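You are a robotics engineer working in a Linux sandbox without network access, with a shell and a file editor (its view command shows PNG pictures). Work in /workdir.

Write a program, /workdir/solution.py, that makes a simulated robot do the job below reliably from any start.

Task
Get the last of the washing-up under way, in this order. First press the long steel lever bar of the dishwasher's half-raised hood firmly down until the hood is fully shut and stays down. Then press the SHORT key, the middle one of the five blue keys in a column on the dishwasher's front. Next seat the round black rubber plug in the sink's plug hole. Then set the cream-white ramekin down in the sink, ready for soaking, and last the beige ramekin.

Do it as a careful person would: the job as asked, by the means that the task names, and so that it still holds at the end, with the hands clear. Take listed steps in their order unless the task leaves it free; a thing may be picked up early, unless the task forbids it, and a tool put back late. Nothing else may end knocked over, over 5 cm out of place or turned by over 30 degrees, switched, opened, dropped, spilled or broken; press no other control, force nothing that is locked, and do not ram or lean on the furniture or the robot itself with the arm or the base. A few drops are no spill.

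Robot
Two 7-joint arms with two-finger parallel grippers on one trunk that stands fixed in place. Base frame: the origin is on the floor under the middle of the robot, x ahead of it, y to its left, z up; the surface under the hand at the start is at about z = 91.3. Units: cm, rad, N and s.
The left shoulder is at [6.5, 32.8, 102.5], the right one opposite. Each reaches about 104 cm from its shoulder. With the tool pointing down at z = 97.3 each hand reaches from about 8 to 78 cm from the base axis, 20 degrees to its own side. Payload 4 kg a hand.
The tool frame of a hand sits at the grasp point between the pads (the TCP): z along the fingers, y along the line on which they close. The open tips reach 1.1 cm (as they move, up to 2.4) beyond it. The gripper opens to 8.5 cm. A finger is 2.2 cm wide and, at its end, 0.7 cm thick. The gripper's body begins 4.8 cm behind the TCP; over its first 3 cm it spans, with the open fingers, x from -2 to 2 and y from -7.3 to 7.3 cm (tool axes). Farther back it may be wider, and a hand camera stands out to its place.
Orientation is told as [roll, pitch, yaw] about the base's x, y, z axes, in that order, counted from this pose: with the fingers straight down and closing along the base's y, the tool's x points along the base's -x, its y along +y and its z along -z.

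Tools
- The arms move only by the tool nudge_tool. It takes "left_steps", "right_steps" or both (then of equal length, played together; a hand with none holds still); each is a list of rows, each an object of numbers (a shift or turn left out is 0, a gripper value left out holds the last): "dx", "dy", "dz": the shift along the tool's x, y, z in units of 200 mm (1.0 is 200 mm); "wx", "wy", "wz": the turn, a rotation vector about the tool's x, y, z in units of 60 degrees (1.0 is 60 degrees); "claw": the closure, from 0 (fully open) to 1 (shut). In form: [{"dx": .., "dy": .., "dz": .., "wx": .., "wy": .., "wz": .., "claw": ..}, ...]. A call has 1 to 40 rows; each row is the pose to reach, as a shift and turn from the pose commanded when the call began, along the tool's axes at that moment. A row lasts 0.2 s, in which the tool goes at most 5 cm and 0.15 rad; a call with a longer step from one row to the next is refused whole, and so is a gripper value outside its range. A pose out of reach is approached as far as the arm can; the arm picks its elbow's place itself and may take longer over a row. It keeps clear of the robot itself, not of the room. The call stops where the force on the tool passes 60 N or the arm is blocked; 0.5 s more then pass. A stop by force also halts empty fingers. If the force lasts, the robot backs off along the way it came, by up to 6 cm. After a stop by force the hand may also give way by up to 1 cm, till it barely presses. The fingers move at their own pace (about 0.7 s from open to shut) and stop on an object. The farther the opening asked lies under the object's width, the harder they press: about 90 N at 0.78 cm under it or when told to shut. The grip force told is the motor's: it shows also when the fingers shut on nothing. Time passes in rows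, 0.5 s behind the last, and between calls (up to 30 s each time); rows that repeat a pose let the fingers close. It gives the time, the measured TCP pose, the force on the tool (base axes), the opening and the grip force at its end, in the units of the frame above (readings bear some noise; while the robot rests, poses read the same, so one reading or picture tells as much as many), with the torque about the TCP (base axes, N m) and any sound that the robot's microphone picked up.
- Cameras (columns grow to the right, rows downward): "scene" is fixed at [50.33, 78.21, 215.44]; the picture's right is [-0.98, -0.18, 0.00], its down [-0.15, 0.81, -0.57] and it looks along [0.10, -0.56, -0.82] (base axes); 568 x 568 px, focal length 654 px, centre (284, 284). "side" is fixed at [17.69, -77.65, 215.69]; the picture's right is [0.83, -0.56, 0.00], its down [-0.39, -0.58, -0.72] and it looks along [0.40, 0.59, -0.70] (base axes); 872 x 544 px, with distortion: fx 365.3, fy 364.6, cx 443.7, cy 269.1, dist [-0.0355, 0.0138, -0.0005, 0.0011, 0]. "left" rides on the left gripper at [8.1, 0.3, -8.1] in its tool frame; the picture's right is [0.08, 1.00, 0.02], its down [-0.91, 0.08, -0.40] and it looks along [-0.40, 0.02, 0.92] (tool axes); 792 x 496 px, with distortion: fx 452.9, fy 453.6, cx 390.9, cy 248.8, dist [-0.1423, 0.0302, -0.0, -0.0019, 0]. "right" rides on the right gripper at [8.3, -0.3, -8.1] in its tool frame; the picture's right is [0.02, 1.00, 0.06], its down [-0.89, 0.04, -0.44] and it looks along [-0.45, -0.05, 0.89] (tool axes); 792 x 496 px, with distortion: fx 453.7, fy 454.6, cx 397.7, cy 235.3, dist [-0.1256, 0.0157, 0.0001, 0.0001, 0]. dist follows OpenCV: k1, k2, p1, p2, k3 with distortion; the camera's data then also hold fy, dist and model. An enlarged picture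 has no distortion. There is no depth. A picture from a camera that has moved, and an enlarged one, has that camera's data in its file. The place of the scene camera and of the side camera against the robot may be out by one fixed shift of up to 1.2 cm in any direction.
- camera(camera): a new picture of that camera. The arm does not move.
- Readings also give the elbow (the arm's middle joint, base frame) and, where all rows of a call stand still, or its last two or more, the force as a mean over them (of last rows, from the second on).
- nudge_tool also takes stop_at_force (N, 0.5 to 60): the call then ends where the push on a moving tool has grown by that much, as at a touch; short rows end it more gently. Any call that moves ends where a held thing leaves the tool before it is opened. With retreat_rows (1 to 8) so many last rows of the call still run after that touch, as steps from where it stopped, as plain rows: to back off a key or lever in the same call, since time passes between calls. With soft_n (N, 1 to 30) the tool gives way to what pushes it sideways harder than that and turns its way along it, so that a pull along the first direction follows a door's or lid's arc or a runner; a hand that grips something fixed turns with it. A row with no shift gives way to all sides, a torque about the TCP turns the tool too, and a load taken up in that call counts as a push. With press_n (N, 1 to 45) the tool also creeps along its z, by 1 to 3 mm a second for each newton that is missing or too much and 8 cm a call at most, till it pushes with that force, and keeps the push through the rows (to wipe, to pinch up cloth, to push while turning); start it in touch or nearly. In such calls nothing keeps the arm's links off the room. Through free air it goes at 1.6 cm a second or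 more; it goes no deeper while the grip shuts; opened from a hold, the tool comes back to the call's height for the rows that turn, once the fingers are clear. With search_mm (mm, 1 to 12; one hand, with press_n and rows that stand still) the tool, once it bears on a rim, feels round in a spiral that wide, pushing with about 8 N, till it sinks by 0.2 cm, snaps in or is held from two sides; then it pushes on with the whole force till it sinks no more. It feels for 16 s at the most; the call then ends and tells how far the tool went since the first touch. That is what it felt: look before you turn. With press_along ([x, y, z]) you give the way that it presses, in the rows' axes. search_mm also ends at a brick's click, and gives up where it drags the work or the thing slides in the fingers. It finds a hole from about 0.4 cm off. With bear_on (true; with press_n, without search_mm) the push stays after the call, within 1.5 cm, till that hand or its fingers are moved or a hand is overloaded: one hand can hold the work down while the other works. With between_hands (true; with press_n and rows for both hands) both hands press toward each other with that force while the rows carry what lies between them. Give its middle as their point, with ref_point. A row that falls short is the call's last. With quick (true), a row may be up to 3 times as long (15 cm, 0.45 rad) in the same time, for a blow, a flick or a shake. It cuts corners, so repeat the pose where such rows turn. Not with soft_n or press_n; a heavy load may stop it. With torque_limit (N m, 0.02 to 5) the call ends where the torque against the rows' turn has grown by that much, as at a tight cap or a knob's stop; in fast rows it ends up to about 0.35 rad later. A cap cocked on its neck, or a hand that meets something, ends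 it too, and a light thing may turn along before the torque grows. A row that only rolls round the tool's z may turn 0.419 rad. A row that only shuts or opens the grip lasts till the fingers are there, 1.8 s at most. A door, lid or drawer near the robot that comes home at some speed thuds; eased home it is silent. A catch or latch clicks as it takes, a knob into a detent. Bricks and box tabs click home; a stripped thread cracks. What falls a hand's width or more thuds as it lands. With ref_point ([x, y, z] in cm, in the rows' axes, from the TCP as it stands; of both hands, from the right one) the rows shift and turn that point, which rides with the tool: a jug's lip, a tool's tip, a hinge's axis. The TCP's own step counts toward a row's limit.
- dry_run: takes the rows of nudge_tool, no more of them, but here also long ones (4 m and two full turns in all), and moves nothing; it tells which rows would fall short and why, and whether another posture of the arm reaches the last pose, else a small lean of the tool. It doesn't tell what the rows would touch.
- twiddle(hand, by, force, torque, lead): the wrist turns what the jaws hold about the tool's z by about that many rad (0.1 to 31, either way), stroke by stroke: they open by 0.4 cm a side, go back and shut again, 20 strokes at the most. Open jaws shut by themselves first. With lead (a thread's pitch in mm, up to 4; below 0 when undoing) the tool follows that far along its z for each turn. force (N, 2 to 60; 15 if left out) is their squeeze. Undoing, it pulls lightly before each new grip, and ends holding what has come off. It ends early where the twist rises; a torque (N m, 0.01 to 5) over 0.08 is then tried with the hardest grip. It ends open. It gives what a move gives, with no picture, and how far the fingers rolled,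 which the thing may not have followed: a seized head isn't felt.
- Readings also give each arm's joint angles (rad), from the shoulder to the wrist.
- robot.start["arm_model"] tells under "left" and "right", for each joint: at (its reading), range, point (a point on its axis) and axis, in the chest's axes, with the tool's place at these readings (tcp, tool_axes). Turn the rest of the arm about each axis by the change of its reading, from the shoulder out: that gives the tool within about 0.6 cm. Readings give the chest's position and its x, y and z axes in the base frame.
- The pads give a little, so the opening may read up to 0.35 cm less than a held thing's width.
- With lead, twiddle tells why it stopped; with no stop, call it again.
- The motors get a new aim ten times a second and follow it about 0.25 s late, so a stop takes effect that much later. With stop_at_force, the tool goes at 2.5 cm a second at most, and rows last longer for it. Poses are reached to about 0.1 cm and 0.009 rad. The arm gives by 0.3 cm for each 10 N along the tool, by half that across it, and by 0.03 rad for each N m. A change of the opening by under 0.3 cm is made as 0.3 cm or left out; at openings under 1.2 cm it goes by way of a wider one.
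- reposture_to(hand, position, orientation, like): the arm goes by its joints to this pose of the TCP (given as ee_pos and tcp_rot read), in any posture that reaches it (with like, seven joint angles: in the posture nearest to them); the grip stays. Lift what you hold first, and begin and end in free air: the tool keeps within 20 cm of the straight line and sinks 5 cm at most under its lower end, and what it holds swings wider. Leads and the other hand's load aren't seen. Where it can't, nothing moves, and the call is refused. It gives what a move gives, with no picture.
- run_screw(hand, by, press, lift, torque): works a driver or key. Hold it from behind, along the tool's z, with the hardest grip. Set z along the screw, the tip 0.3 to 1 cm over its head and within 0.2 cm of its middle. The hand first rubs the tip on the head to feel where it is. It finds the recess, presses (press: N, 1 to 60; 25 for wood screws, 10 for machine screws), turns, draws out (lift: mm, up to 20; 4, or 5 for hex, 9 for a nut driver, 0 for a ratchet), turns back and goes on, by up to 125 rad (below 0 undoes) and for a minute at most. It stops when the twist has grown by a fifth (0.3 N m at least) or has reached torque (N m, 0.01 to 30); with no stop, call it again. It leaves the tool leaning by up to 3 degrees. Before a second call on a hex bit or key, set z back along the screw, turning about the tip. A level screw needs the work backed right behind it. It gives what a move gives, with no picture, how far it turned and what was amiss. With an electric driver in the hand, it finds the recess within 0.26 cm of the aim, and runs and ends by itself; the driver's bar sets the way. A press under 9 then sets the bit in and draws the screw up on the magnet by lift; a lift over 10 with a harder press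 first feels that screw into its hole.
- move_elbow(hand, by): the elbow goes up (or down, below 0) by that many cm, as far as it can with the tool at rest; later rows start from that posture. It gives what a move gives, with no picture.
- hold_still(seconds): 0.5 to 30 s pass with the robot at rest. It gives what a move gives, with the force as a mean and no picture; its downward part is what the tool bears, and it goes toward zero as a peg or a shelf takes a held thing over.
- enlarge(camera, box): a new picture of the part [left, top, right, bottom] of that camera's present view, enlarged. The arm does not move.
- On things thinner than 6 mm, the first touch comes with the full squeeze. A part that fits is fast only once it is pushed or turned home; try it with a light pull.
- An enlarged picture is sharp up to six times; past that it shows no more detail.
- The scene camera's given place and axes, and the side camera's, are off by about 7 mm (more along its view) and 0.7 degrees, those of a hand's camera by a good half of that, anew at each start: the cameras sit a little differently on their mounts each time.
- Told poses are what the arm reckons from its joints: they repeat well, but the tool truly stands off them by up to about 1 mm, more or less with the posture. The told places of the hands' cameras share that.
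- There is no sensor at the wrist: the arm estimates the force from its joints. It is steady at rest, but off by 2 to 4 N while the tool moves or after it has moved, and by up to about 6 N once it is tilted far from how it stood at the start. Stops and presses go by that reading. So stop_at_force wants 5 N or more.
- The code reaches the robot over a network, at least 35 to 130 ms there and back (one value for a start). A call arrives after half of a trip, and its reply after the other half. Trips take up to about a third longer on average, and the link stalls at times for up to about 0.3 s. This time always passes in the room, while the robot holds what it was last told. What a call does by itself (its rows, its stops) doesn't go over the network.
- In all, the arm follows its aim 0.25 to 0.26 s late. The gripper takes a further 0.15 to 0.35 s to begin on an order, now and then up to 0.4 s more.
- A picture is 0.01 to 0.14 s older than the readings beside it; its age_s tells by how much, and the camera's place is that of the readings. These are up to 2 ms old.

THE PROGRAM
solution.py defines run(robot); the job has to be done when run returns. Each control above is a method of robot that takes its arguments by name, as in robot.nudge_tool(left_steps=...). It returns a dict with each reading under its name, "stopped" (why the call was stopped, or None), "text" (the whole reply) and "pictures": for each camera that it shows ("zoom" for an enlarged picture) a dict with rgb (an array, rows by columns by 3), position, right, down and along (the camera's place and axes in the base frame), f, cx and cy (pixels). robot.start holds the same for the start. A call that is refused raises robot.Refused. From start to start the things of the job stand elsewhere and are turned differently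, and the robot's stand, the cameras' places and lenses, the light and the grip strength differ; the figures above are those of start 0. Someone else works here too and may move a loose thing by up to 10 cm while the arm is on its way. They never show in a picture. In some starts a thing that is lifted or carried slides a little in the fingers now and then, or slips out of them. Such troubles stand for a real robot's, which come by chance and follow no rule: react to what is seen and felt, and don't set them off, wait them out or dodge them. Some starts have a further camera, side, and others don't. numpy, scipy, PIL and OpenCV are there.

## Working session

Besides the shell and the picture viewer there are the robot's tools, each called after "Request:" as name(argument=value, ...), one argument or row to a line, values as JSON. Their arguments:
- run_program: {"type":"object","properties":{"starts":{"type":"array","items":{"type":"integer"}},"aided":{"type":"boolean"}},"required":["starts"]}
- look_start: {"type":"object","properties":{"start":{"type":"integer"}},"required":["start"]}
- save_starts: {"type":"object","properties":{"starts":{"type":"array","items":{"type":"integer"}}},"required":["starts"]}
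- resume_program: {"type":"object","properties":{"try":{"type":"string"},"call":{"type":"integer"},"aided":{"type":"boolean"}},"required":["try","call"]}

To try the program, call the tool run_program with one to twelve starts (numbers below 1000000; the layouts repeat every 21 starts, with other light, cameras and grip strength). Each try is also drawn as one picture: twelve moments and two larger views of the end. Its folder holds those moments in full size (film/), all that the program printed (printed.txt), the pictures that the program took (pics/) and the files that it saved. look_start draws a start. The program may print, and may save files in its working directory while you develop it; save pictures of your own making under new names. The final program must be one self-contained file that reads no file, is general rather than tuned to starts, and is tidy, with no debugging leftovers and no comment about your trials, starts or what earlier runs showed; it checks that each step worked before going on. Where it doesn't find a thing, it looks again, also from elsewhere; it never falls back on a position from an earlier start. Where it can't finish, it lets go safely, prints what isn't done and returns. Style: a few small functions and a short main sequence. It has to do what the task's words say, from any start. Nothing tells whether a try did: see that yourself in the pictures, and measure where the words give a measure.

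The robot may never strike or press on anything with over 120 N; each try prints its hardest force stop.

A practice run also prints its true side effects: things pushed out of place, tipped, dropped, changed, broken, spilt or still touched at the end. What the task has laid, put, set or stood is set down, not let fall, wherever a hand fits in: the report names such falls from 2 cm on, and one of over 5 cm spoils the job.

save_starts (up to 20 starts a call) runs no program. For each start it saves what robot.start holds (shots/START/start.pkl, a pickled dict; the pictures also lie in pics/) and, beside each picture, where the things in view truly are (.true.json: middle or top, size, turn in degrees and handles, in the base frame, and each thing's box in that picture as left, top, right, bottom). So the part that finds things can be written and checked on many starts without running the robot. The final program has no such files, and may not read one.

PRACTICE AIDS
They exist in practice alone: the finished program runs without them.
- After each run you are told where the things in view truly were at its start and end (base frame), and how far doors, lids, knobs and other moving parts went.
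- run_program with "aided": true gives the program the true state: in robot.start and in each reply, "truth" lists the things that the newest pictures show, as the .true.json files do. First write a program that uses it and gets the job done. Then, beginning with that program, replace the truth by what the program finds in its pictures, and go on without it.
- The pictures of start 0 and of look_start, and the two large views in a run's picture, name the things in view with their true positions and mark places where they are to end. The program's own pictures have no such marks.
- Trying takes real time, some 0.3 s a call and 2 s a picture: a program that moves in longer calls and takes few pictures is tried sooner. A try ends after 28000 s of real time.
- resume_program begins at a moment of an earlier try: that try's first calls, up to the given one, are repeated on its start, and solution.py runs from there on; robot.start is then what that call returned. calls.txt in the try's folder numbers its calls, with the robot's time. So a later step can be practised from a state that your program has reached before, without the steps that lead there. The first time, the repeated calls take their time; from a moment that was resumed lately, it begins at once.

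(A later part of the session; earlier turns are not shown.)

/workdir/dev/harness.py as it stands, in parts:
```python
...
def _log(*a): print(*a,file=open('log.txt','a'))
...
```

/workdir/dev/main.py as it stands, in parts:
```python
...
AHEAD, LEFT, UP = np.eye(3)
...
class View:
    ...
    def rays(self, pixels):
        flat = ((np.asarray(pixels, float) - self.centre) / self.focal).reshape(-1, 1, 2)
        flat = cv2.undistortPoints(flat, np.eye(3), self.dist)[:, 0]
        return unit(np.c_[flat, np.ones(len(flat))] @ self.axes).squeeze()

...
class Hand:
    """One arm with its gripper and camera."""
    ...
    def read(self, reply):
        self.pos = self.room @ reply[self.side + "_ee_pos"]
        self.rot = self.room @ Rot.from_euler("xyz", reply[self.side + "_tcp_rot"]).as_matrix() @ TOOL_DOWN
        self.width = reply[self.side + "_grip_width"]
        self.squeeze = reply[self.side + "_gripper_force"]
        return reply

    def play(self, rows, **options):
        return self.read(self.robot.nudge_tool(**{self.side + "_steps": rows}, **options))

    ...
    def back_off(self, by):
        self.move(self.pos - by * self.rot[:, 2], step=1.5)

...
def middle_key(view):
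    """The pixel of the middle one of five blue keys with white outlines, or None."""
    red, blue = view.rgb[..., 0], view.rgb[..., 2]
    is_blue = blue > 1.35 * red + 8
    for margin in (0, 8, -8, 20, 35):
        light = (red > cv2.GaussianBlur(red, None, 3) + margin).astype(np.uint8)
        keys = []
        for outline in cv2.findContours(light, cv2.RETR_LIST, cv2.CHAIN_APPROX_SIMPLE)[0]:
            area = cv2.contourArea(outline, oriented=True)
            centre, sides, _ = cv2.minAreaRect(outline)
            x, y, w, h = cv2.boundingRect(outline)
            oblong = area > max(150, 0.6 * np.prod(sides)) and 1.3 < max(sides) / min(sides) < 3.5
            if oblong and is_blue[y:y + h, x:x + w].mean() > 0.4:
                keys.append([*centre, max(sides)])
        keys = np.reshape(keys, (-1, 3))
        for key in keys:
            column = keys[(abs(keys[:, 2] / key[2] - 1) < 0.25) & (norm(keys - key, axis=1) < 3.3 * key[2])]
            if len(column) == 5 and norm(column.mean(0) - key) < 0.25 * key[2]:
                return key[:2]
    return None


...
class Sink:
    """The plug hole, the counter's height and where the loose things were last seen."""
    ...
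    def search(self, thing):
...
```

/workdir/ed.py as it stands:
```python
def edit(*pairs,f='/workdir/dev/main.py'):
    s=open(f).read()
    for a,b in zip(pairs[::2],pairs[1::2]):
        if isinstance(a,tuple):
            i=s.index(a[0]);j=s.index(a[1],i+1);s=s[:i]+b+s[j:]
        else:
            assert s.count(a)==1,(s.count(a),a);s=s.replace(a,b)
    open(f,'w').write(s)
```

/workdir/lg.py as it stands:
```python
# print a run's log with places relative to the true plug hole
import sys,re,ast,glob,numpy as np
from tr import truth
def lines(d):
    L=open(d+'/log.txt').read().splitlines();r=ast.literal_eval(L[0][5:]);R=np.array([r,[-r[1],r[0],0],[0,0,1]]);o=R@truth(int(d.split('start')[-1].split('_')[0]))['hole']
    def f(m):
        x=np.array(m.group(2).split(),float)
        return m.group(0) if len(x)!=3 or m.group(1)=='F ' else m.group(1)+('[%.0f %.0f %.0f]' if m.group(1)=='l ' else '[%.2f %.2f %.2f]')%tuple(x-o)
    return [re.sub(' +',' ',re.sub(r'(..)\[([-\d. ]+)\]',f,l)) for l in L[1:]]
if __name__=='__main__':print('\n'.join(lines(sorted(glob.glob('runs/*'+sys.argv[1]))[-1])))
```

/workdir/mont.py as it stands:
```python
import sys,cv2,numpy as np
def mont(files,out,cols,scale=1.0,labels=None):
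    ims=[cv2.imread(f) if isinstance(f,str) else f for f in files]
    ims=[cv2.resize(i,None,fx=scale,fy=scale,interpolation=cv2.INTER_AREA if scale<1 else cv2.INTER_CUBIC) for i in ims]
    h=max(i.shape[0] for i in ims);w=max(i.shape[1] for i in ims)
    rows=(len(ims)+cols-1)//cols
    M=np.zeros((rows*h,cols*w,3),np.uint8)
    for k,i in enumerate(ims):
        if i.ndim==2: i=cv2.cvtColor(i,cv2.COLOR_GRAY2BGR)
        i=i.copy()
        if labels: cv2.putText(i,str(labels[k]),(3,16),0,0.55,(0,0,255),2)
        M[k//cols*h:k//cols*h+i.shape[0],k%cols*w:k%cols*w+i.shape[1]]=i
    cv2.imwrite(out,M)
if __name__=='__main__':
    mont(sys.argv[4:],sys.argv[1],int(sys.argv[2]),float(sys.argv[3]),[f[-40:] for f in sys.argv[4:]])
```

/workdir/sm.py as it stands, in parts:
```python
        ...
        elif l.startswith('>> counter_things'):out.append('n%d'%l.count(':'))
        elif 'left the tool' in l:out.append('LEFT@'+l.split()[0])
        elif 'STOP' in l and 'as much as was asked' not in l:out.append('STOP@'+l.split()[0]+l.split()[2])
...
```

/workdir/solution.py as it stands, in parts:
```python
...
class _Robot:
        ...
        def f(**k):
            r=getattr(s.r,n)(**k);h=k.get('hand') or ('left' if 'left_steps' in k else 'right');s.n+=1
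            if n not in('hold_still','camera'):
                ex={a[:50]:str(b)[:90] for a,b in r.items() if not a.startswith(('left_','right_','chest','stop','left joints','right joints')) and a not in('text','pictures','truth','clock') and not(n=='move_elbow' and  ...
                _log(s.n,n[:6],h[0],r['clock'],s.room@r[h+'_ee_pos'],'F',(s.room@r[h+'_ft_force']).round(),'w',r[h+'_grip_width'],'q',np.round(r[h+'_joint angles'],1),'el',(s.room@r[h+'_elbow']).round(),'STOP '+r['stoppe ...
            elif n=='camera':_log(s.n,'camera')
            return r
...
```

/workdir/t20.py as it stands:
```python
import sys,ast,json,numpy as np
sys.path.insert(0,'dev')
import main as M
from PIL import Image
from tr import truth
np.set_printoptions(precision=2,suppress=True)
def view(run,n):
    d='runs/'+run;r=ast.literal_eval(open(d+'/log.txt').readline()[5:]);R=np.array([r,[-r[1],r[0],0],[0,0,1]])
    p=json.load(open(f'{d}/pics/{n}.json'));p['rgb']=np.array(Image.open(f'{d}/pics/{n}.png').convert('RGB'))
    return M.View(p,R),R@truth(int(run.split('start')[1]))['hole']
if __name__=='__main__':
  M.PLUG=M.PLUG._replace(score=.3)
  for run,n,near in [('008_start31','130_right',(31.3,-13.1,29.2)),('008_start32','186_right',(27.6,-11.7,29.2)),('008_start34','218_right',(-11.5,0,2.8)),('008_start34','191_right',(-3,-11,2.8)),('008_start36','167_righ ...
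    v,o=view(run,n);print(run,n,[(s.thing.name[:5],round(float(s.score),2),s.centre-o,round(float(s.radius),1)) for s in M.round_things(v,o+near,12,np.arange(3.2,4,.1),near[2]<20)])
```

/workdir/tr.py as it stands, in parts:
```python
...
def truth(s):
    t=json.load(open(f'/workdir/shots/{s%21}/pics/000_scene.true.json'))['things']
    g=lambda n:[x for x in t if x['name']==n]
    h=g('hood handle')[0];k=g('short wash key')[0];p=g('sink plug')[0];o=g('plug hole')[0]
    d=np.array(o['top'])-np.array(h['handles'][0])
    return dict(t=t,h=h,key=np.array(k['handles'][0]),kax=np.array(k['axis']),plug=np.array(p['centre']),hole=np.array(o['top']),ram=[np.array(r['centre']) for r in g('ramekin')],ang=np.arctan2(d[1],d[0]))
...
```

View /workdir/runs/017_start1006/film.png

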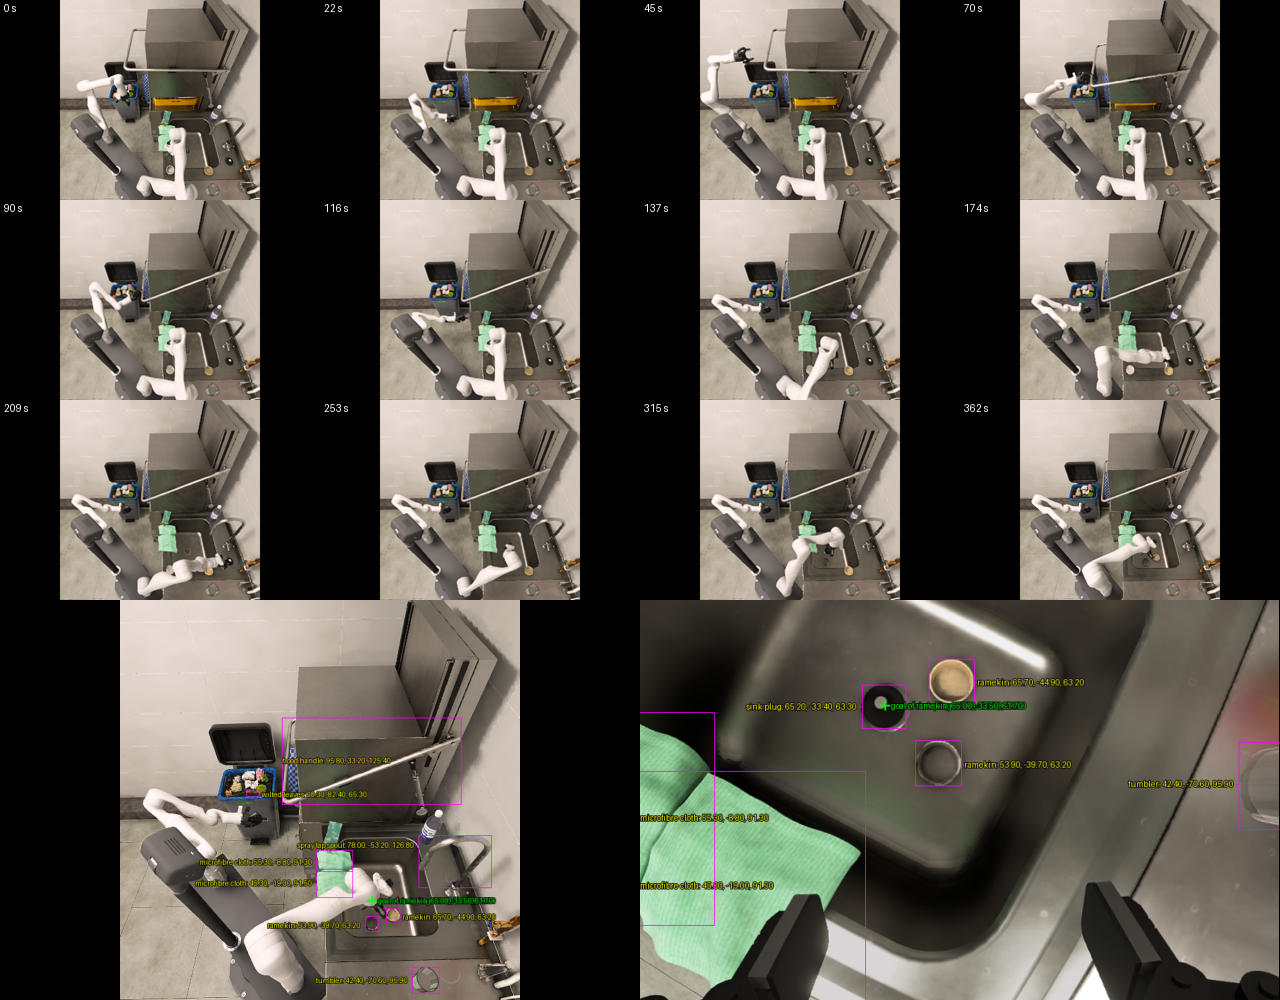

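```bash
cd /workdir && python3 - <<'E'
from ed import edit
edit(('''    def move(self, pos, rot=None''','''    def back_off'''),'''    def rows_to(self, pos, rot, step):
        """The rows that go straight to a pose, by step cm a row."""
        shift = self.rot.T @ (pos - self.pos)
        turn = np.zeros(3) if rot is None else Rot.from_matrix(self.rot.T @ rot).as_rotvec()
        count = min(39, int(max(norm(shift) / step, norm(turn) / 0.12)) + 1)
        whole = np.r_[shift / 20, turn / np.radians(60)]
        keys = ("dx", "dy", "dz", "wx", "wy", "wz")
        return [dict(zip(keys, (whole * (k + 1) / count).tolist())) for k in range(count)]

    def move(self, pos, rot=None, step=3.5, **options):
        return self.play(self.rows_to(pos, rot, step), **options)

    def poke(self, pos, force):
        """Push towards a place with some force and come straight back; true if something clicked."""
        rows = self.rows_to(pos, None, 0.12) + [{"dz": 0.0}]
        return "click" in str(self.play(rows, stop_at_force=force, retreat_rows=1).get("heard"))

''')
E
R=$(head -1 runs/017_start1006/log.txt | cut -c6-); cat > dev/probe.py <<E

np.set_printoptions(precision=1,suppress=True,linewidth=250)
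def run(robot):
    r=$R;R=np.array([r,[-r[1],r[0],0],[0,0,1]]);hand=Hand(robot,'left',R);p,rot=hand.pos,hand.rot
    out=[]
    for i in range(12):
        hand.move(p-0.03*i*AHEAD,rot);a=hand.move(p+4*AHEAD,step=.12,stop_at_force=22).get('heard');b=hand.move(p,rot).get('heard');out.append(str([a,b]).count('click'))
    print(out);out=[]
    for i in range(16):
        hand.move(p-0.03*i*AHEAD,rot);a=hand.play(hand.rows_to(p+4*AHEAD,None,.12)+[{"dz":0.0}],stop_at_force=22,retreat_rows=1).get('heard');e=hand.pos-p;b=hand.move(p,rot).get('heard');out.append(str([a,b]).count('click'))
    print(out,e)
E
cat dev/main.py dev/probe.py > solution.py
```

```text
(no output)
```

Request:
resume_program(
  try="017_start1006",
  call=55,
)

```text
start 1006: the program ran to its end; ended at 322 s after 84 calls; force stops 0; side effects: the hand isn't clear of short key; picture: runs/018_start1006/film.png
truly, at the start (base frame, cm): hood handle middle [91.3, 37.3, 151.4], turned to 30.0 degrees (shut 0.0, open 60.0); short wash key middle [59.9, 27.1, 68.4], slid to -0.0 (shut 0.0, open 0.2); sink plug middle [74.0, -68.7, 92.1], turned 148.0 degrees; plug hole top [65.0, -33.5, 61.7], turned -132.0 degrees; ramekin middle [29.7, -38.0, 92.1], turned -161.0 degrees; sink top [65.0, -33.5, 61.7], turned -132.0 degrees; ramekin middle [53.3, -60.7, 92.1], turned 149.0 degrees; microfibre cloth middle [45.3, -19.0, 91.5], its own corners [[44.2, -7.1, 89.6], [43.8, -7.9, 91.3], [57.0, -18.4, 89.0], [55.8, -17.5, 87.5]], 46% lying open; microfibre cloth middle [55.3, -8.8, 91.3], its own corners [[51.1, 0.9, 90.8], [52.2, -0.2, 93.0], [64.9, -10.6, 89.6], [63.0, -7.3, 87.0]], 48% lying open; tumbler middle [42.4, -70.6, 95.9], turned -41.0 degrees
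truly, at the end (base frame, cm): hood handle middle [95.8, 33.2, 125.4], turned to -0.0 degrees (shut 0.0, open 60.0); short wash key middle [59.9, 27.1, 68.4], slid to -0.0 (shut 0.0, open 0.2); sink plug middle [74.0, -68.7, 92.1], turned 148.0 degrees; plug hole top [65.0, -33.5, 61.7], turned -132.0 degrees; ramekin middle [29.7, -38.0, 92.1], turned -161.0 degrees; sink top [65.0, -33.5, 61.7], turned -132.0 degrees; ramekin middle [53.3, -60.7, 92.1], turned 149.0 degrees; long wash key middle [59.9, 27.1, 71.0], slid to -0.0 (shut 0.0, open 0.2); rinse key middle [59.9, 27.1, 65.8], slid to -0.0 (shut 0.0, open 0.2); drain key middle [59.9, 27.1, 73.6], slid to -0.0 (shut 0.0, open 0.2); power key middle [59.9, 27.1, 63.0], slid to -0.0 (shut 0.0, open 0.2); microfibre cloth middle [45.3, -19.0, 91.5], its own corners [[44.2, -7.1, 89.6], [43.8, -7.9, 91.3], [57.0, -18.4, 89.0], [55.8, -17.5, 87.5]], 46% lying open; microfibre cloth middle [55.3, -8.8, 91.3], its own corners [[51.1, 0.9, 90.8], [52.2, -0.2, 93.0], [64.9, -10.6, 89.6], [63.0, -7.3, 87.0]], 48% lying open; scouring sponge middle [63.9, 1.6, 92.9]; tumbler middle [42.4, -70.6, 95.9], turned -41.0 degrees
truly, parts that move: hood handle turns from 0 (shut) to 60 (open) degrees: 30 at the start, -0 to 30 on the way, -0 at the end; short wash key slides from 0 (shut) to 2 (open) mm: -0 at the start, -0 to 1.3 on the way, -0 at the end; drain key slides from 0 (shut) to 2 (open) mm: -0 at the start, -0 to -0 on the way, -0 at the end; long wash key slides from 0 (shut) to 2 (open) mm: -0 at the start, -0 to -0 on the way, -0 at the end; rinse key slides from 0 (shut) to 2 (open) mm: -0 at the start, -0 to -0 on the way, -0 at the end; power key slides from 0 (shut) to 2 (open) mm: -0 at the start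, -0 to -0 on the way, -0 at the end; right slide block turns from -2 (shut) to 62 (open) degrees: 30 at the start, -0 to 30 on the way, -0 at the end; dishwasher hood slides from 0 (shut) to 495 (open) mm: 141 at the start, 0.3 to 141 on the way, 0.3 at the end
[2, 2, 2, 2, 2, 2, 2, 2, 2, 2, 2, 2]
[2, 2, 2, 2, 2, 2, 2, 2, 2, 2, 2, 2, 2, 2, 2, 2] [-2.9 -0.1 -0. ]
```

```bash
cd /workdir && python3 -c "
from tr import truth
print([x for x in truth(19)['t'] if x['name']=='short wash key'])"; R=$(head -1 runs/017_start1006/log.txt | cut -c6-); cat > dev/probe.py <<E

np.set_printoptions(precision=2,suppress=True,linewidth=250)
def run(robot):
    r=$R;R=np.array([r,[-r[1],r[0],0],[0,0,1]]);hand=Hand(robot,'left',R);p,rot=hand.pos,hand.rot
    def key():
        c=robot.camera(camera='left');t=c['truth'];t=t['things'] if isinstance(t,dict) else t
        return [{k:v for k,v in x.items() if 'slid' in k or 'slide' in k or k in('at','state','value','position')} for x in t if x['name']=='short wash key']
    for off in (0*UP,0.35*LEFT-0.15*UP):
      hand.move(p+off,rot);hand.move(p+off+1.0*AHEAD,rot,step=.3)
      for i in range(14):
        s=hand.rot.T@AHEAD*0.1/20
        a=hand.play([dict(dx=s[0],dy=s[1],dz=s[2])]);f=R@a['left_ft_force']
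        print(hand.pos-p,f.round(),a.get('heard'),key() if i%2 else '')
        if f[0]<-38:break
      print(hand.move(p+off,rot,step=.3).get('heard'))
    hand.back_off(6);robot.camera(camera='left')
E
cat dev/main.py dev/probe.py > solution.py
```

```text
[{'name': 'short wash key', 'centre': [59.9, 27.1, 68.4], 'handles': [[59.8, 27.2, 68.4]], 'moves': 'slides', 'axis': [0.75, -0.67, 0.0], 'now': -0.0, 'shut_open': [0.0, 0.2]}]
```

Request:
resume_program(
  try="017_start1006",
  call=55,
  aided=true,
)

```text
start 1006: the program ran to its end; ended at 150 s after 50 calls; force stops 0; side effects: none; picture: runs/019_start1006/film.png
truly, at the start (base frame, cm): hood handle middle [91.3, 37.3, 151.4], turned to 30.0 degrees (shut 0.0, open 60.0); short wash key middle [59.9, 27.1, 68.4], slid to -0.0 (shut 0.0, open 0.2); sink plug middle [74.0, -68.7, 92.1], turned 148.0 degrees; plug hole top [65.0, -33.5, 61.7], turned -132.0 degrees; ramekin middle [29.7, -38.0, 92.1], turned -161.0 degrees; sink top [65.0, -33.5, 61.7], turned -132.0 degrees; ramekin middle [53.3, -60.7, 92.1], turned 149.0 degrees; microfibre cloth middle [45.3, -19.0, 91.5], its own corners [[44.2, -7.1, 89.6], [43.8, -7.9, 91.3], [57.0, -18.4, 89.0], [55.8, -17.5, 87.5]], 46% lying open; microfibre cloth middle [55.3, -8.8, 91.3], its own corners [[51.1, 0.9, 90.8], [52.2, -0.2, 93.0], [64.9, -10.6, 89.6], [63.0, -7.3, 87.0]], 48% lying open; tumbler middle [42.4, -70.6, 95.9], turned -41.0 degrees
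truly, at the end (base frame, cm): hood handle middle [95.8, 33.2, 125.4], turned to -0.0 degrees (shut 0.0, open 60.0); short wash key middle [59.9, 27.1, 68.4], slid to -0.0 (shut 0.0, open 0.2); sink plug middle [74.0, -68.7, 92.1], turned 148.0 degrees; plug hole top [65.0, -33.5, 61.7], turned -132.0 degrees; ramekin middle [29.7, -38.0, 92.1], turned -161.0 degrees; sink top [65.0, -33.5, 61.7], turned -132.0 degrees; ramekin middle [53.3, -60.7, 92.1], turned 149.0 degrees; long wash key middle [59.9, 27.1, 71.0], slid to -0.0 (shut 0.0, open 0.2); rinse key middle [59.9, 27.1, 65.8], slid to -0.0 (shut 0.0, open 0.2); drain key middle [59.9, 27.1, 73.6], slid to -0.0 (shut 0.0, open 0.2); power key middle [59.9, 27.1, 63.0], slid to -0.0 (shut 0.0, open 0.2); microfibre cloth middle [45.3, -19.0, 91.5], its own corners [[44.2, -7.1, 89.6], [43.8, -7.9, 91.3], [57.0, -18.4, 89.0], [55.8, -17.5, 87.5]], 46% lying open; microfibre cloth middle [55.3, -8.8, 91.3], its own corners [[51.1, 0.9, 90.8], [52.2, -0.2, 93.0], [64.9, -10.6, 89.6], [63.0, -7.3, 87.0]], 48% lying open; scouring sponge middle [63.9, 1.6, 92.9]; tumbler middle [42.4, -70.6, 95.9], turned -41.0 degrees
truly, parts that move: hood handle turns from 0 (shut) to 60 (open) degrees: 30 at the start, -0 to 30 on the way, -0 at the end; short wash key slides from 0 (shut) to 2 (open) mm: -0 at the start, -0 to 2 on the way, -0 at the end; long wash key slides from 0 (shut) to 2 (open) mm: -0 at the start, -0 to -0 on the way, -0 at the end; rinse key slides from 0 (shut) to 2 (open) mm: -0 at the start, -0 to -0 on the way, -0 at the end; drain key slides from 0 (shut) to 2 (open) mm: -0 at the start, -0 to -0 on the way, -0 at the end; power key slides from 0 (shut) to 2 (open) mm: -0 at the start, -0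 to -0 on the way, -0 at the end
[ 1.12 -0.03 -0.03] [-1. -2.  0.] None 
[ 1.22 -0.05 -0.01] [-1. -3.  1.] None [{}]
[ 1.25 -0.03 -0.02] [-2. -1.  1.] None 
[ 1.29 -0.02 -0.04] [-3. -2.  0.] None [{}]
[ 1.39 -0.03 -0.03] [-5. -2.  1.] click 
[ 1.44 -0.01 -0.03] [-5. -1.  1.] None [{}]
[ 1.45 -0.04 -0.02] [-9. -1.  1.] None 
[ 1.46 -0.04 -0.02] [-11.  -2.   2.] None [{}]
[ 1.46 -0.04 -0.02] [-11.  -2.   1.] None 
[ 1.47 -0.04 -0.02] [-14.  -2.   2.] None [{}]
[ 1.47 -0.04 -0.02] [-15.  -2.   2.] None 
[ 1.48 -0.03 -0.01] [-18.  -3.   2.] None [{}]
[ 1.48 -0.03 -0.01] [-20.  -3.   3.] None 
[ 1.49 -0.02 -0.01] [-22.  -4.   3.] None [{}]
None
[ 1.11  0.29 -0.14] [-0. -3.  2.] None 
[ 1.2   0.28 -0.13] [-0. -2.  2.] None [{}]
[ 1.24  0.28 -0.13] [-2. -3.  2.] None 
[ 1.34  0.26 -0.15] [-3. -3.  2.] None [{}]
[ 1.4   0.27 -0.15] [-4. -3.  2.] click 
[ 1.45  0.29 -0.15] [-4. -3.  2.] None [{}]
[ 1.46  0.29 -0.15] [-7. -4.  2.] None 
[ 1.47  0.29 -0.15] [-10.  -4.   2.] None [{}]
[ 1.47  0.29 -0.15] [-10.  -4.   2.] None 
[ 1.48  0.3  -0.15] [-12.  -4.   2.] None [{}]
[ 1.48  0.3  -0.14] [-14.  -5.   2.] None 
[ 1.5   0.29 -0.14] [-17.  -5.   3.] None [{}]
[ 1.5   0.29 -0.14] [-19.  -6.   3.] None 
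[ 1.5   0.29 -0.14] [-22.  -6.   3.] None [{}]
None
```

```bash
cd /workdir && cp dev/main_v4.py dev/main.py && python3 - <<'E'
from ed import edit
edit('''(hand.move(touch + 2.5 * AHEAD, step=0.12, stop_at_force=force) for force in (22, 32, 45))''','''(hand.move(hand.pos + by * AHEAD, step=0.12, stop_at_force=30) for by in (1.9, 0.4, 0.4, 0.4))''')
import glob,re,numpy as np
o=[]
for f in glob.glob('runs/01[127]*/log.txt'):
    L=[l for l in open(f) if ' nudge_ l ' in l]
    for a,b in zip(L,L[1:]):
        if 'click' in b:o.append(round(float(re.search(r'\[ *(\S+)',b).group(1))-float(re.search(r'\[ *(\S+)',a).group(1)),2))
print(sorted(o))
E
R=$(head -1 runs/017_start1006/log.txt | cut -c6-); cat > dev/probe.py <<E

np.set_printoptions(precision=1,suppress=True,linewidth=250)
def run(robot):
    r=$R;R=np.array([r,[-r[1],r[0],0],[0,0,1]]);hand=Hand(robot,'left',R);p,rot=hand.pos,hand.rot
    out=[]
    for i in range(10):
        hand.move(p+0.1*(i-4)*AHEAD,rot);a=hand.move(hand.pos+1.9*AHEAD,step=.12,stop_at_force=30);b=hand.move(p,rot).get('heard');out.append((str([a.get('heard'),b]).count('click'),round((R@a['left_ft_force'])[0]),bool(a['stopped'])))
    print(out);hand.back_off(6)
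E
cat dev/main.py dev/probe.py > solution.py
```

```text
[1.25, 1.3, 1.31, 1.33, 1.33, 1.33, 1.38, 1.38, 1.39, 1.39, 1.42, 1.42, 1.42, 1.42, 1.43, 1.43, 1.43, 1.44, 1.45, 1.46, 1.47, 1.47, 1.47, 1.47, 1.48, 1.49, 1.49, 1.5, 1.5, 1.51, 1.53, 1.54, 1.56, 1.69, 1.72, 2.23]
```

Request:
resume_program(
  try="017_start1006",
  call=55,
)

```text
start 1006: the program ran to its end; ended at 172 s after 31 calls; force stops 0; side effects: none; picture: runs/020_start1006/film.png
truly, at the start (base frame, cm): hood handle middle [91.3, 37.3, 151.4], turned to 30.0 degrees (shut 0.0, open 60.0); short wash key middle [59.9, 27.1, 68.4], slid to -0.0 (shut 0.0, open 0.2); sink plug middle [74.0, -68.7, 92.1], turned 148.0 degrees; plug hole top [65.0, -33.5, 61.7], turned -132.0 degrees; ramekin middle [29.7, -38.0, 92.1], turned -161.0 degrees; sink top [65.0, -33.5, 61.7], turned -132.0 degrees; ramekin middle [53.3, -60.7, 92.1], turned 149.0 degrees; microfibre cloth middle [45.3, -19.0, 91.5], its own corners [[44.2, -7.1, 89.6], [43.8, -7.9, 91.3], [57.0, -18.4, 89.0], [55.8, -17.5, 87.5]], 46% lying open; microfibre cloth middle [55.3, -8.8, 91.3], its own corners [[51.1, 0.9, 90.8], [52.2, -0.2, 93.0], [64.9, -10.6, 89.6], [63.0, -7.3, 87.0]], 48% lying open; tumbler middle [42.4, -70.6, 95.9], turned -41.0 degrees
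truly, at the end (base frame, cm): hood handle middle [95.8, 33.2, 125.4], turned to -0.0 degrees (shut 0.0, open 60.0); short wash key middle [59.9, 27.1, 68.4], slid to -0.0 (shut 0.0, open 0.2); sink plug middle [74.0, -68.7, 92.1], turned 148.0 degrees; plug hole top [65.0, -33.5, 61.7], turned -132.0 degrees; ramekin middle [29.7, -38.0, 92.1], turned -161.0 degrees; sink top [65.0, -33.5, 61.7], turned -132.0 degrees; ramekin middle [53.3, -60.7, 92.1], turned 149.0 degrees; long wash key middle [59.9, 27.1, 71.0], slid to -0.0 (shut 0.0, open 0.2); rinse key middle [59.9, 27.1, 65.8], slid to -0.0 (shut 0.0, open 0.2); drain key middle [59.9, 27.1, 73.6], slid to -0.0 (shut 0.0, open 0.2); power key middle [59.9, 27.1, 63.0], slid to -0.0 (shut 0.0, open 0.2); microfibre cloth middle [45.3, -19.0, 91.5], its own corners [[44.2, -7.1, 89.6], [43.8, -7.9, 91.3], [57.0, -18.4, 89.0], [55.8, -17.5, 87.5]], 46% lying open; microfibre cloth middle [55.3, -8.8, 91.3], its own corners [[51.1, 0.9, 90.8], [52.2, -0.2, 93.0], [64.9, -10.6, 89.6], [63.0, -7.3, 87.0]], 48% lying open; scouring sponge middle [63.9, 1.6, 92.9]; tumbler middle [42.4, -70.6, 95.9], turned -41.0 degrees
truly, parts that move: hood handle turns from 0 (shut) to 60 (open) degrees: 30 at the start, -0 to 30 on the way, -0 at the end; short wash key slides from 0 (shut) to 2 (open) mm: -0 at the start, -0 to 2 on the way, -0 at the end; long wash key slides from 0 (shut) to 2 (open) mm: -0 at the start, -0 to -0 on the way, -0 at the end; rinse key slides from 0 (shut) to 2 (open) mm: -0 at the start, -0 to -0 on the way, -0 at the end; drain key slides from 0 (shut) to 2 (open) mm: -0 at the start, -0 to -0 on the way, -0 at the end; power key slides from 0 (shut) to 2 (open) mm: -0 at the start, -0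 to -0 on the way, -0 at the end
[(1, -4, False), (1, -5, False), (1, -7, False), (1, -8, False), (1, -13, False), (1, -13, False), (1, -16, False), (1, -19, False), (1, -18, False), (1, -24, False)]
```

```bash
cd /workdir && python3 - <<'E'
from ed import edit
edit('''(1.9, 0.4, 0.4, 0.4)''','''(2.1, 0.6, 0.6)''')
import glob,re,ast,numpy as np
from tr import truth
np.set_printoptions(precision=2,suppress=True)
for f in sorted(glob.glob('runs/0[01][1279]*/log.txt')):
    L=open(f).read().splitlines()
    if not L[0].startswith('room'):continue
    r=ast.literal_eval(L[0][5:]);R=np.array([r,[-r[1],r[0],0],[0,0,1]]);T=truth(int(f.split('start')[1].split('/')[0]))
    k=[l for l in L if l.startswith('>> fix SHORT')];h=[l for l in L if l.startswith('>> fix plug')]
    if len(h)<2:continue
    g=lambda l:np.array(re.search(r'\[([^]]*)',l).group(1).split(),float)
    e=g(k[-1])-R@T['key'];eh=g(h[-1])-R@T['hole']
    mk=''.join('-' if 'None' in l else '+' for l in L if l.startswith('>> middle_key'));ph=''.join('-' if 'None' in l else '+' for l in L if l.startswith('>> plug_hole'))
    if abs(e).max()>.25 or '-' in mk[-5:] or abs(eh).max()>.35:print(f[5:-8],e,mk,eh,ph)
E
```

```text
007_start23 [ 0.04 -0.05  0.09] +++++++ [0.01 0.07 0.65] +++-++++++
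009_start43 [ 0.05 -0.03  0.05] ++++-++ [-0.02 -0.04 -0.23] +++-++++++
009_start46 [-0.31 -0.12  0.06] ++++-++ [-0.09 -0.08 -0.17] +++-++++++
009_start48 [0.11 0.   0.01] ++++-++ [-0.05 -0.12 -0.21] +++-++++++
009_start51 [ 0.18 -0.04 -0.04] ++++-++ [-0.2   0.03 -0.2 ] -+++-++++++
009_start52 [-0.25 -0.05 -0.04] ++++-++ [-0.12 -0.01 -0.2 ] +++-++++++
011_start54 [ 0.27 -0.02 -0.02] ++++-++ [-0.24  0.02 -0.38] +++-++++++
011_start56 [ 0.12 -0.04  0.01] ++++-++ [-0.07 -0.12 -0.46] +++-++++++
011_start57 [-0.1   0.13  0.05] ++++-++ [ 0.05 -0.02  0.  ] +++-++++++
011_start62 [0.21 0.04 0.04] ++++-++ [ 0.07  0.01 -0.11] +++-++++++
011_start74 [0.07 0.   0.  ] ++++-++ [ 0.01 -0.13 -0.16] +++-++++++
012_start1003 [ 0.09 -0.02 -0.04] ++++-++ [ 0.01 -0.07 -0.42] +++-++++++
017_start2004 [ 0.08  0.08 -0.11] +++++++ [ 0.07  0.03 -0.43] -+++-++++++
017_start2014 [-0.64 -0.06  0.09] ++++-++ [ 0.   -0.14 -0.29] +++-++++++
017_start2015 [0.07 0.02 0.04] +++++++ [ 0.04 -0.09 -0.37] +++-++++++
017_start2019 [0.01 0.01 0.04] ++++-++ [-0.07 -0.06 -0.17] +++-++++++
```

```bash
cd /workdir && grep -E "middle_key|fix SHORT" runs/017_start2014/log.txt; python3 mont.py v/a.png 3 0.6 $(ls runs/017_start2014/pics/0*_left.png | sed -n 3,8p)
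```

```text
>> middle_key -> [299.  303.5]
>> middle_key -> [254.  271.5]
>> fix SHORT key -> ([25.86 59.67 67.86], [-0.12  0.01  0.15  0.    0.    0.  ])
>> middle_key -> [362.39 217.88]
>> middle_key -> [346.54 268.09]
>> middle_key -> None
>> middle_key -> [367.5 251. ]
>> middle_key -> [363.5 201.5]
>> fix SHORT key -> ([25.91 60.03 68.49], [ 0.25 -0.11  0.25  0.   -0.   -0.  ])
```

View /workdir/v/a.png

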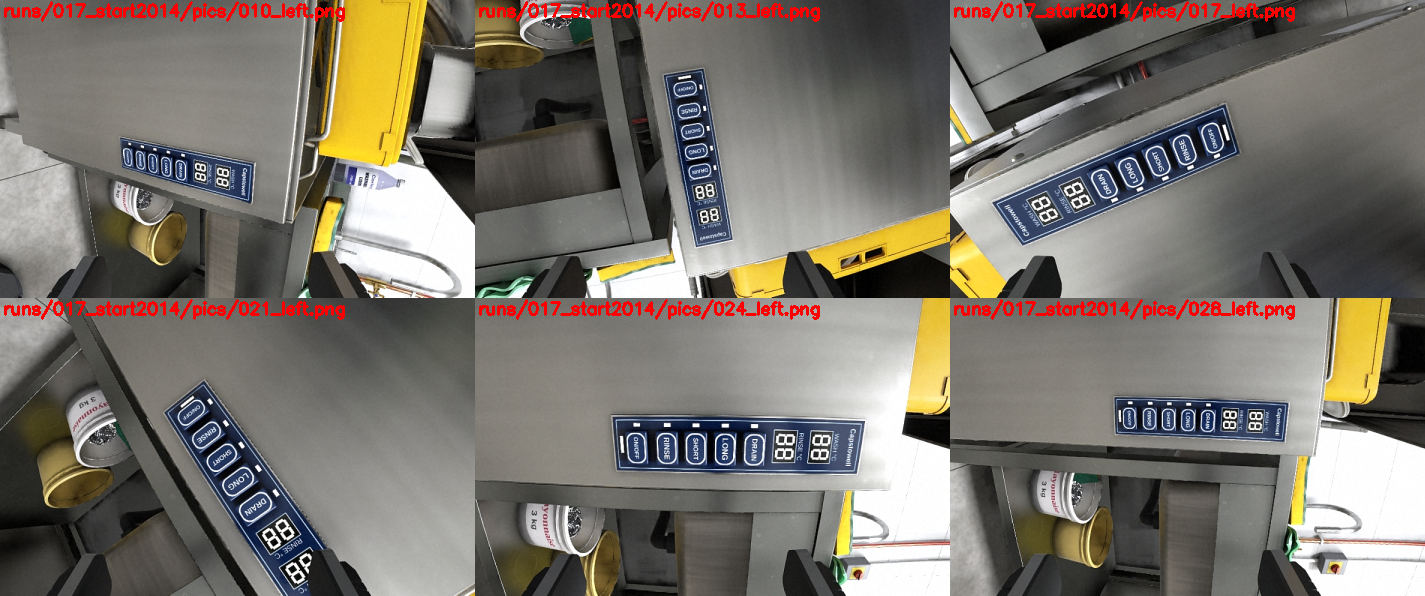

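```bash
cd /workdir && cat > t23.py <<'E'
import glob,os,numpy as np,ast,sys
from t20 import view,M
from tr import truth
res=[]
for d in sorted(glob.glob('runs/009*')+glob.glob('runs/01[127]*')):
    run=d[5:];ps=sorted(glob.glob(d+'/pics/0[0-2]*_left.png'))[1:8]
    r=ast.literal_eval(open(d+'/log.txt').readline()[5:]);R=np.array([r,[-r[1],r[0],0],[0,0,1]]);k=R@truth(int(run.split('start')[1]))['key']
    row=[]
    for p in ps:
        v,_=view(run,os.path.basename(p)[:-4]);px=M.middle_key(v)
        row.append(np.nan if px is None else np.linalg.norm(np.cross(v.rays(px),k-v.eye)))
    res.append(row+[0]*(7-len(row)))
res=np.array(res);print(np.isnan(res).sum(0),np.nanmax(res,0))
E
python3 t23.py; sed -i 's/1.3 < max(sides) \/ min(sides) < 3.5/1.1 < max(sides) \/ min(sides) < 3.5/' dev/main.py; python3 t23.py;  sed -i 's/< 3.3 \* key\[2\]/< 3.8 * key[2]/' dev/main.py; python3 t23.py
```

```text
[ 0  0  0  0 13  0  0] [0.89 0.97 0.76 0.73 0.74 0.71 0.72]
[ 0  0  0  0 13  0  0] [0.89 0.97 0.76 0.73 0.74 0.71 0.72]
[ 0  0  0  0 13  0  0] [0.89 0.97 0.76 0.73 0.74 0.71 0.72]
```

```bash
cd /workdir && cat > t24.py <<'E'
from t20 import view,M
import cv2,numpy as np
v,_=view('017_start2014','021_left')
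red, blue = v.rgb[..., 0], v.rgb[..., 2]
is_blue = blue > 1.35 * red + 8
for margin in (0, 8, -8, 20, 35):
    light = (red > cv2.GaussianBlur(red, None, 3) + margin).astype(np.uint8);o=[]
    for outline in cv2.findContours(light, cv2.RETR_LIST, cv2.CHAIN_APPROX_SIMPLE)[0]:
        area = cv2.contourArea(outline, oriented=True);centre, sides, _ = cv2.minAreaRect(outline);x, y, w, h = cv2.boundingRect(outline)
        if area>300 and is_blue[y:y + h, x:x + w].mean()>.2:o.append('(%d,%d %dx%d f%.2f b%.2f)'%(*centre,*sides,area/np.prod(sides),is_blue[y:y + h, x:x + w].mean()))
    print(margin,*o)
E
python3 t24.py
```

```text
0 (463,392 43x60 f0.96 b0.40) (425,347 31x52 f0.88 b0.65) (352,331 59x13 f0.52 b0.29) (396,305 30x51 f0.87 b0.60) (369,265 28x49 f0.87 b0.62) (459,284 145x13 f0.45 b0.33) (343,228 26x48 f0.87 b0.60) (318,190 24x46 f0.87 b0.61) (293,212 140x59 f0.16 b0.25) (374,174 122x29 f0.23 b0.36)
8 (463,392 43x60 f0.96 b0.40) (425,347 31x53 f0.88 b0.65) (396,305 30x51 f0.88 b0.60) (369,265 28x50 f0.87 b0.62) (343,228 26x48 f0.87 b0.60) (318,190 24x46 f0.87 b0.61)
-8 (463,392 43x60 f0.96 b0.40) (466,397 68x75 f0.87 b0.52) (425,347 31x52 f0.88 b0.65) (396,305 30x51 f0.87 b0.60) (368,265 28x49 f0.87 b0.63) (343,228 26x48 f0.86 b0.60) (318,190 24x46 f0.87 b0.61)
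20 (463,392 43x60 f0.96 b0.40) (425,347 31x53 f0.88 b0.65) (396,305 30x51 f0.88 b0.60) (369,265 28x50 f0.87 b0.62) (343,228 26x48 f0.86 b0.59) (318,190 24x46 f0.87 b0.61)
35 (463,392 43x61 f0.96 b0.41) (425,347 32x53 f0.88 b0.65) (396,305 30x52 f0.87 b0.60) (369,265 28x50 f0.87 b0.62) (343,228 26x48 f0.87 b0.59) (318,190 24x46 f0.87 b0.61)
```

```bash
cd /workdir && sed -i 's/1.1 < max(sides) \/ min(sides) < 3.5/1.3 < max(sides) \/ min(sides) < 3.5/; s/< 3.8 \* key\[2\]/< 3.3 * key[2]/' dev/main.py && python3 - <<'E'
from ed import edit
edit('''    for margin in (0, 8, -8, 20, 35):''','''    for blueness, margin in product((0.4, 0.52), (0, 8, -8, 20, 35)):''','''x:x + w].mean() > 0.4:''','''x:x + w].mean() > blueness:''')
E
python3 t23.py
```

```text
[0 0 0 0 0 0 0] [0.89 0.97 0.76 0.73 0.74 0.71 0.72]
```

```bash
cd /workdir && cat > t25.py <<'E'
import glob,re,numpy as np
from lg import lines
out={}
for d in sorted(glob.glob('runs/009*')+glob.glob('runs/01[127]*')):
    P=[]
    for l in lines(d):
        m=re.match(r'\d+ nudge_ r \S+ \[([^]]*)\].* w (\S+)',l)
        if m:P.append((np.array(m.group(1).split(),float),float(m.group(2))))
        if l.startswith('>> take') and 'True' in l:g=P[-2]
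        if l.startswith('>> set_down') and P[-1][0][2]<15:out.setdefault(l.split()[2],[]).append((round(g[0][2]-P[-1][0][2],2),round(P[-1][1]-g[1],2),d[5:]))
for k,v in out.items():
    v.sort();print(k,len(v),v[:3],v[len(v)//2],v[-3:],min(x[1] for x in v),max(x[1] for x in v))
E
python3 t25.py | sed 's/np.float64//g'
```

```text
plug 47 [((0.0), 0.0, '017_start2014'), ((28.19), 0.0, '009_start45'), ((28.21), -0.04, '009_start52')] ((28.89), 0.0, '017_start2005') [((28.97), 0.0, '017_start1018'), ((29.08), 0.0, '011_start54'), ((29.14), 0.0, '011_start62')] -0.05 0.0
cream-white 46 [((28.8), 0.0, '012_start1014'), ((28.84), 0.0, '011_start58'), ((28.85), -0.1, '017_start2006')] ((28.9), 0.0, '009_start43') [((28.93), -0.12, '011_start73'), ((29.14), -0.11, '009_start46'), ((29.21), -0.23, '011_start56')] -0.23 0.0
beige 46 [((28.81), -0.04, '009_start42'), ((28.81), 0.0, '009_start46'), ((28.84), -0.28, '009_start51')] ((28.9), 0.0, '009_start53') [((29.04), -0.13, '012_start1016'), ((29.22), 0.0, '011_start94'), ((29.34), -0.03, '011_start56')] -0.28 0.0
```

```bash
cd /workdir && python3 - <<'E'
from tr import truth
# layout -> list of (thing, trigger)
F={2:[('plug','lift',2),('cream','lift',4),('beige','basin',8)],5:[('plug','basin',10)],7:[('plug','side',-14)],12:[('cream','side',-12)],16:[('plug','side',-25),('beige','side',-26)],18:[('cream','basin',14),('plug','basin',20)]}
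s='FAULTS='+repr({tuple(truth(k)['plug'][:2].tolist()):v for k,v in F.items()})
open('dev/faults.py','w').write('\n'+s+'''
_S={}
_take=Sink.take
def _t(self,thing,rot):
    _S.update(sink=self,thing=thing);return _take(self,thing,rot)
Sink.take=_t
_play=Hand.play
def _p(self,rows,**o):
    if _S.get('sink') and self.squeeze>10 and self.width>1 and 'dx' in rows[0]:
        s=_S['sink']
        for f in _S['faults']:
            if not _S['thing'].name.startswith(f[0]):continue
            for k,r in enumerate(rows):
                p=self.pos+self.rot@(20*np.array([r['dx'],r['dy'],r['dz']]))
                if {'lift':p[2]-s.counter-3.5>f[2],'basin':p[2]-s.hole[2]-3<f[2],'side':p[1]-s.hole[1]>f[2] and p[0]-s.hole[0]<18}[f[1]]:
                    _S['faults'].remove(f);_play(self,rows[:k+1]);_log('FAULT',f);_play(self,[{'claw':0.}]*2);return _play(self,[{'claw':1.}]*2)
    return _play(self,rows,**o)
Hand.play=_p
_r2=run
def run(robot):
    global find_key,shut_hood,press_key
    t=robot.start['truth'];t=t['things'] if isinstance(t,dict) else t;p=[x for x in t if x['name']=='sink plug'][0]['centre'][:2]
    _S['faults']=FAULTS[min(FAULTS,key=lambda k:norm(np.array(k)-p))]
    find_key=shut_hood=press_key=lambda *a:None
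    _r2(robot)
''')
E
cat dev/main.py dev/harness.py dev/faults.py > solution.py; sed -i "s/        elif 'left the tool' in l/        elif l.startswith('FAULT'):out.append(l)\n        elif 'left the tool' in l/" sm.py
```

```text
(no output)
```

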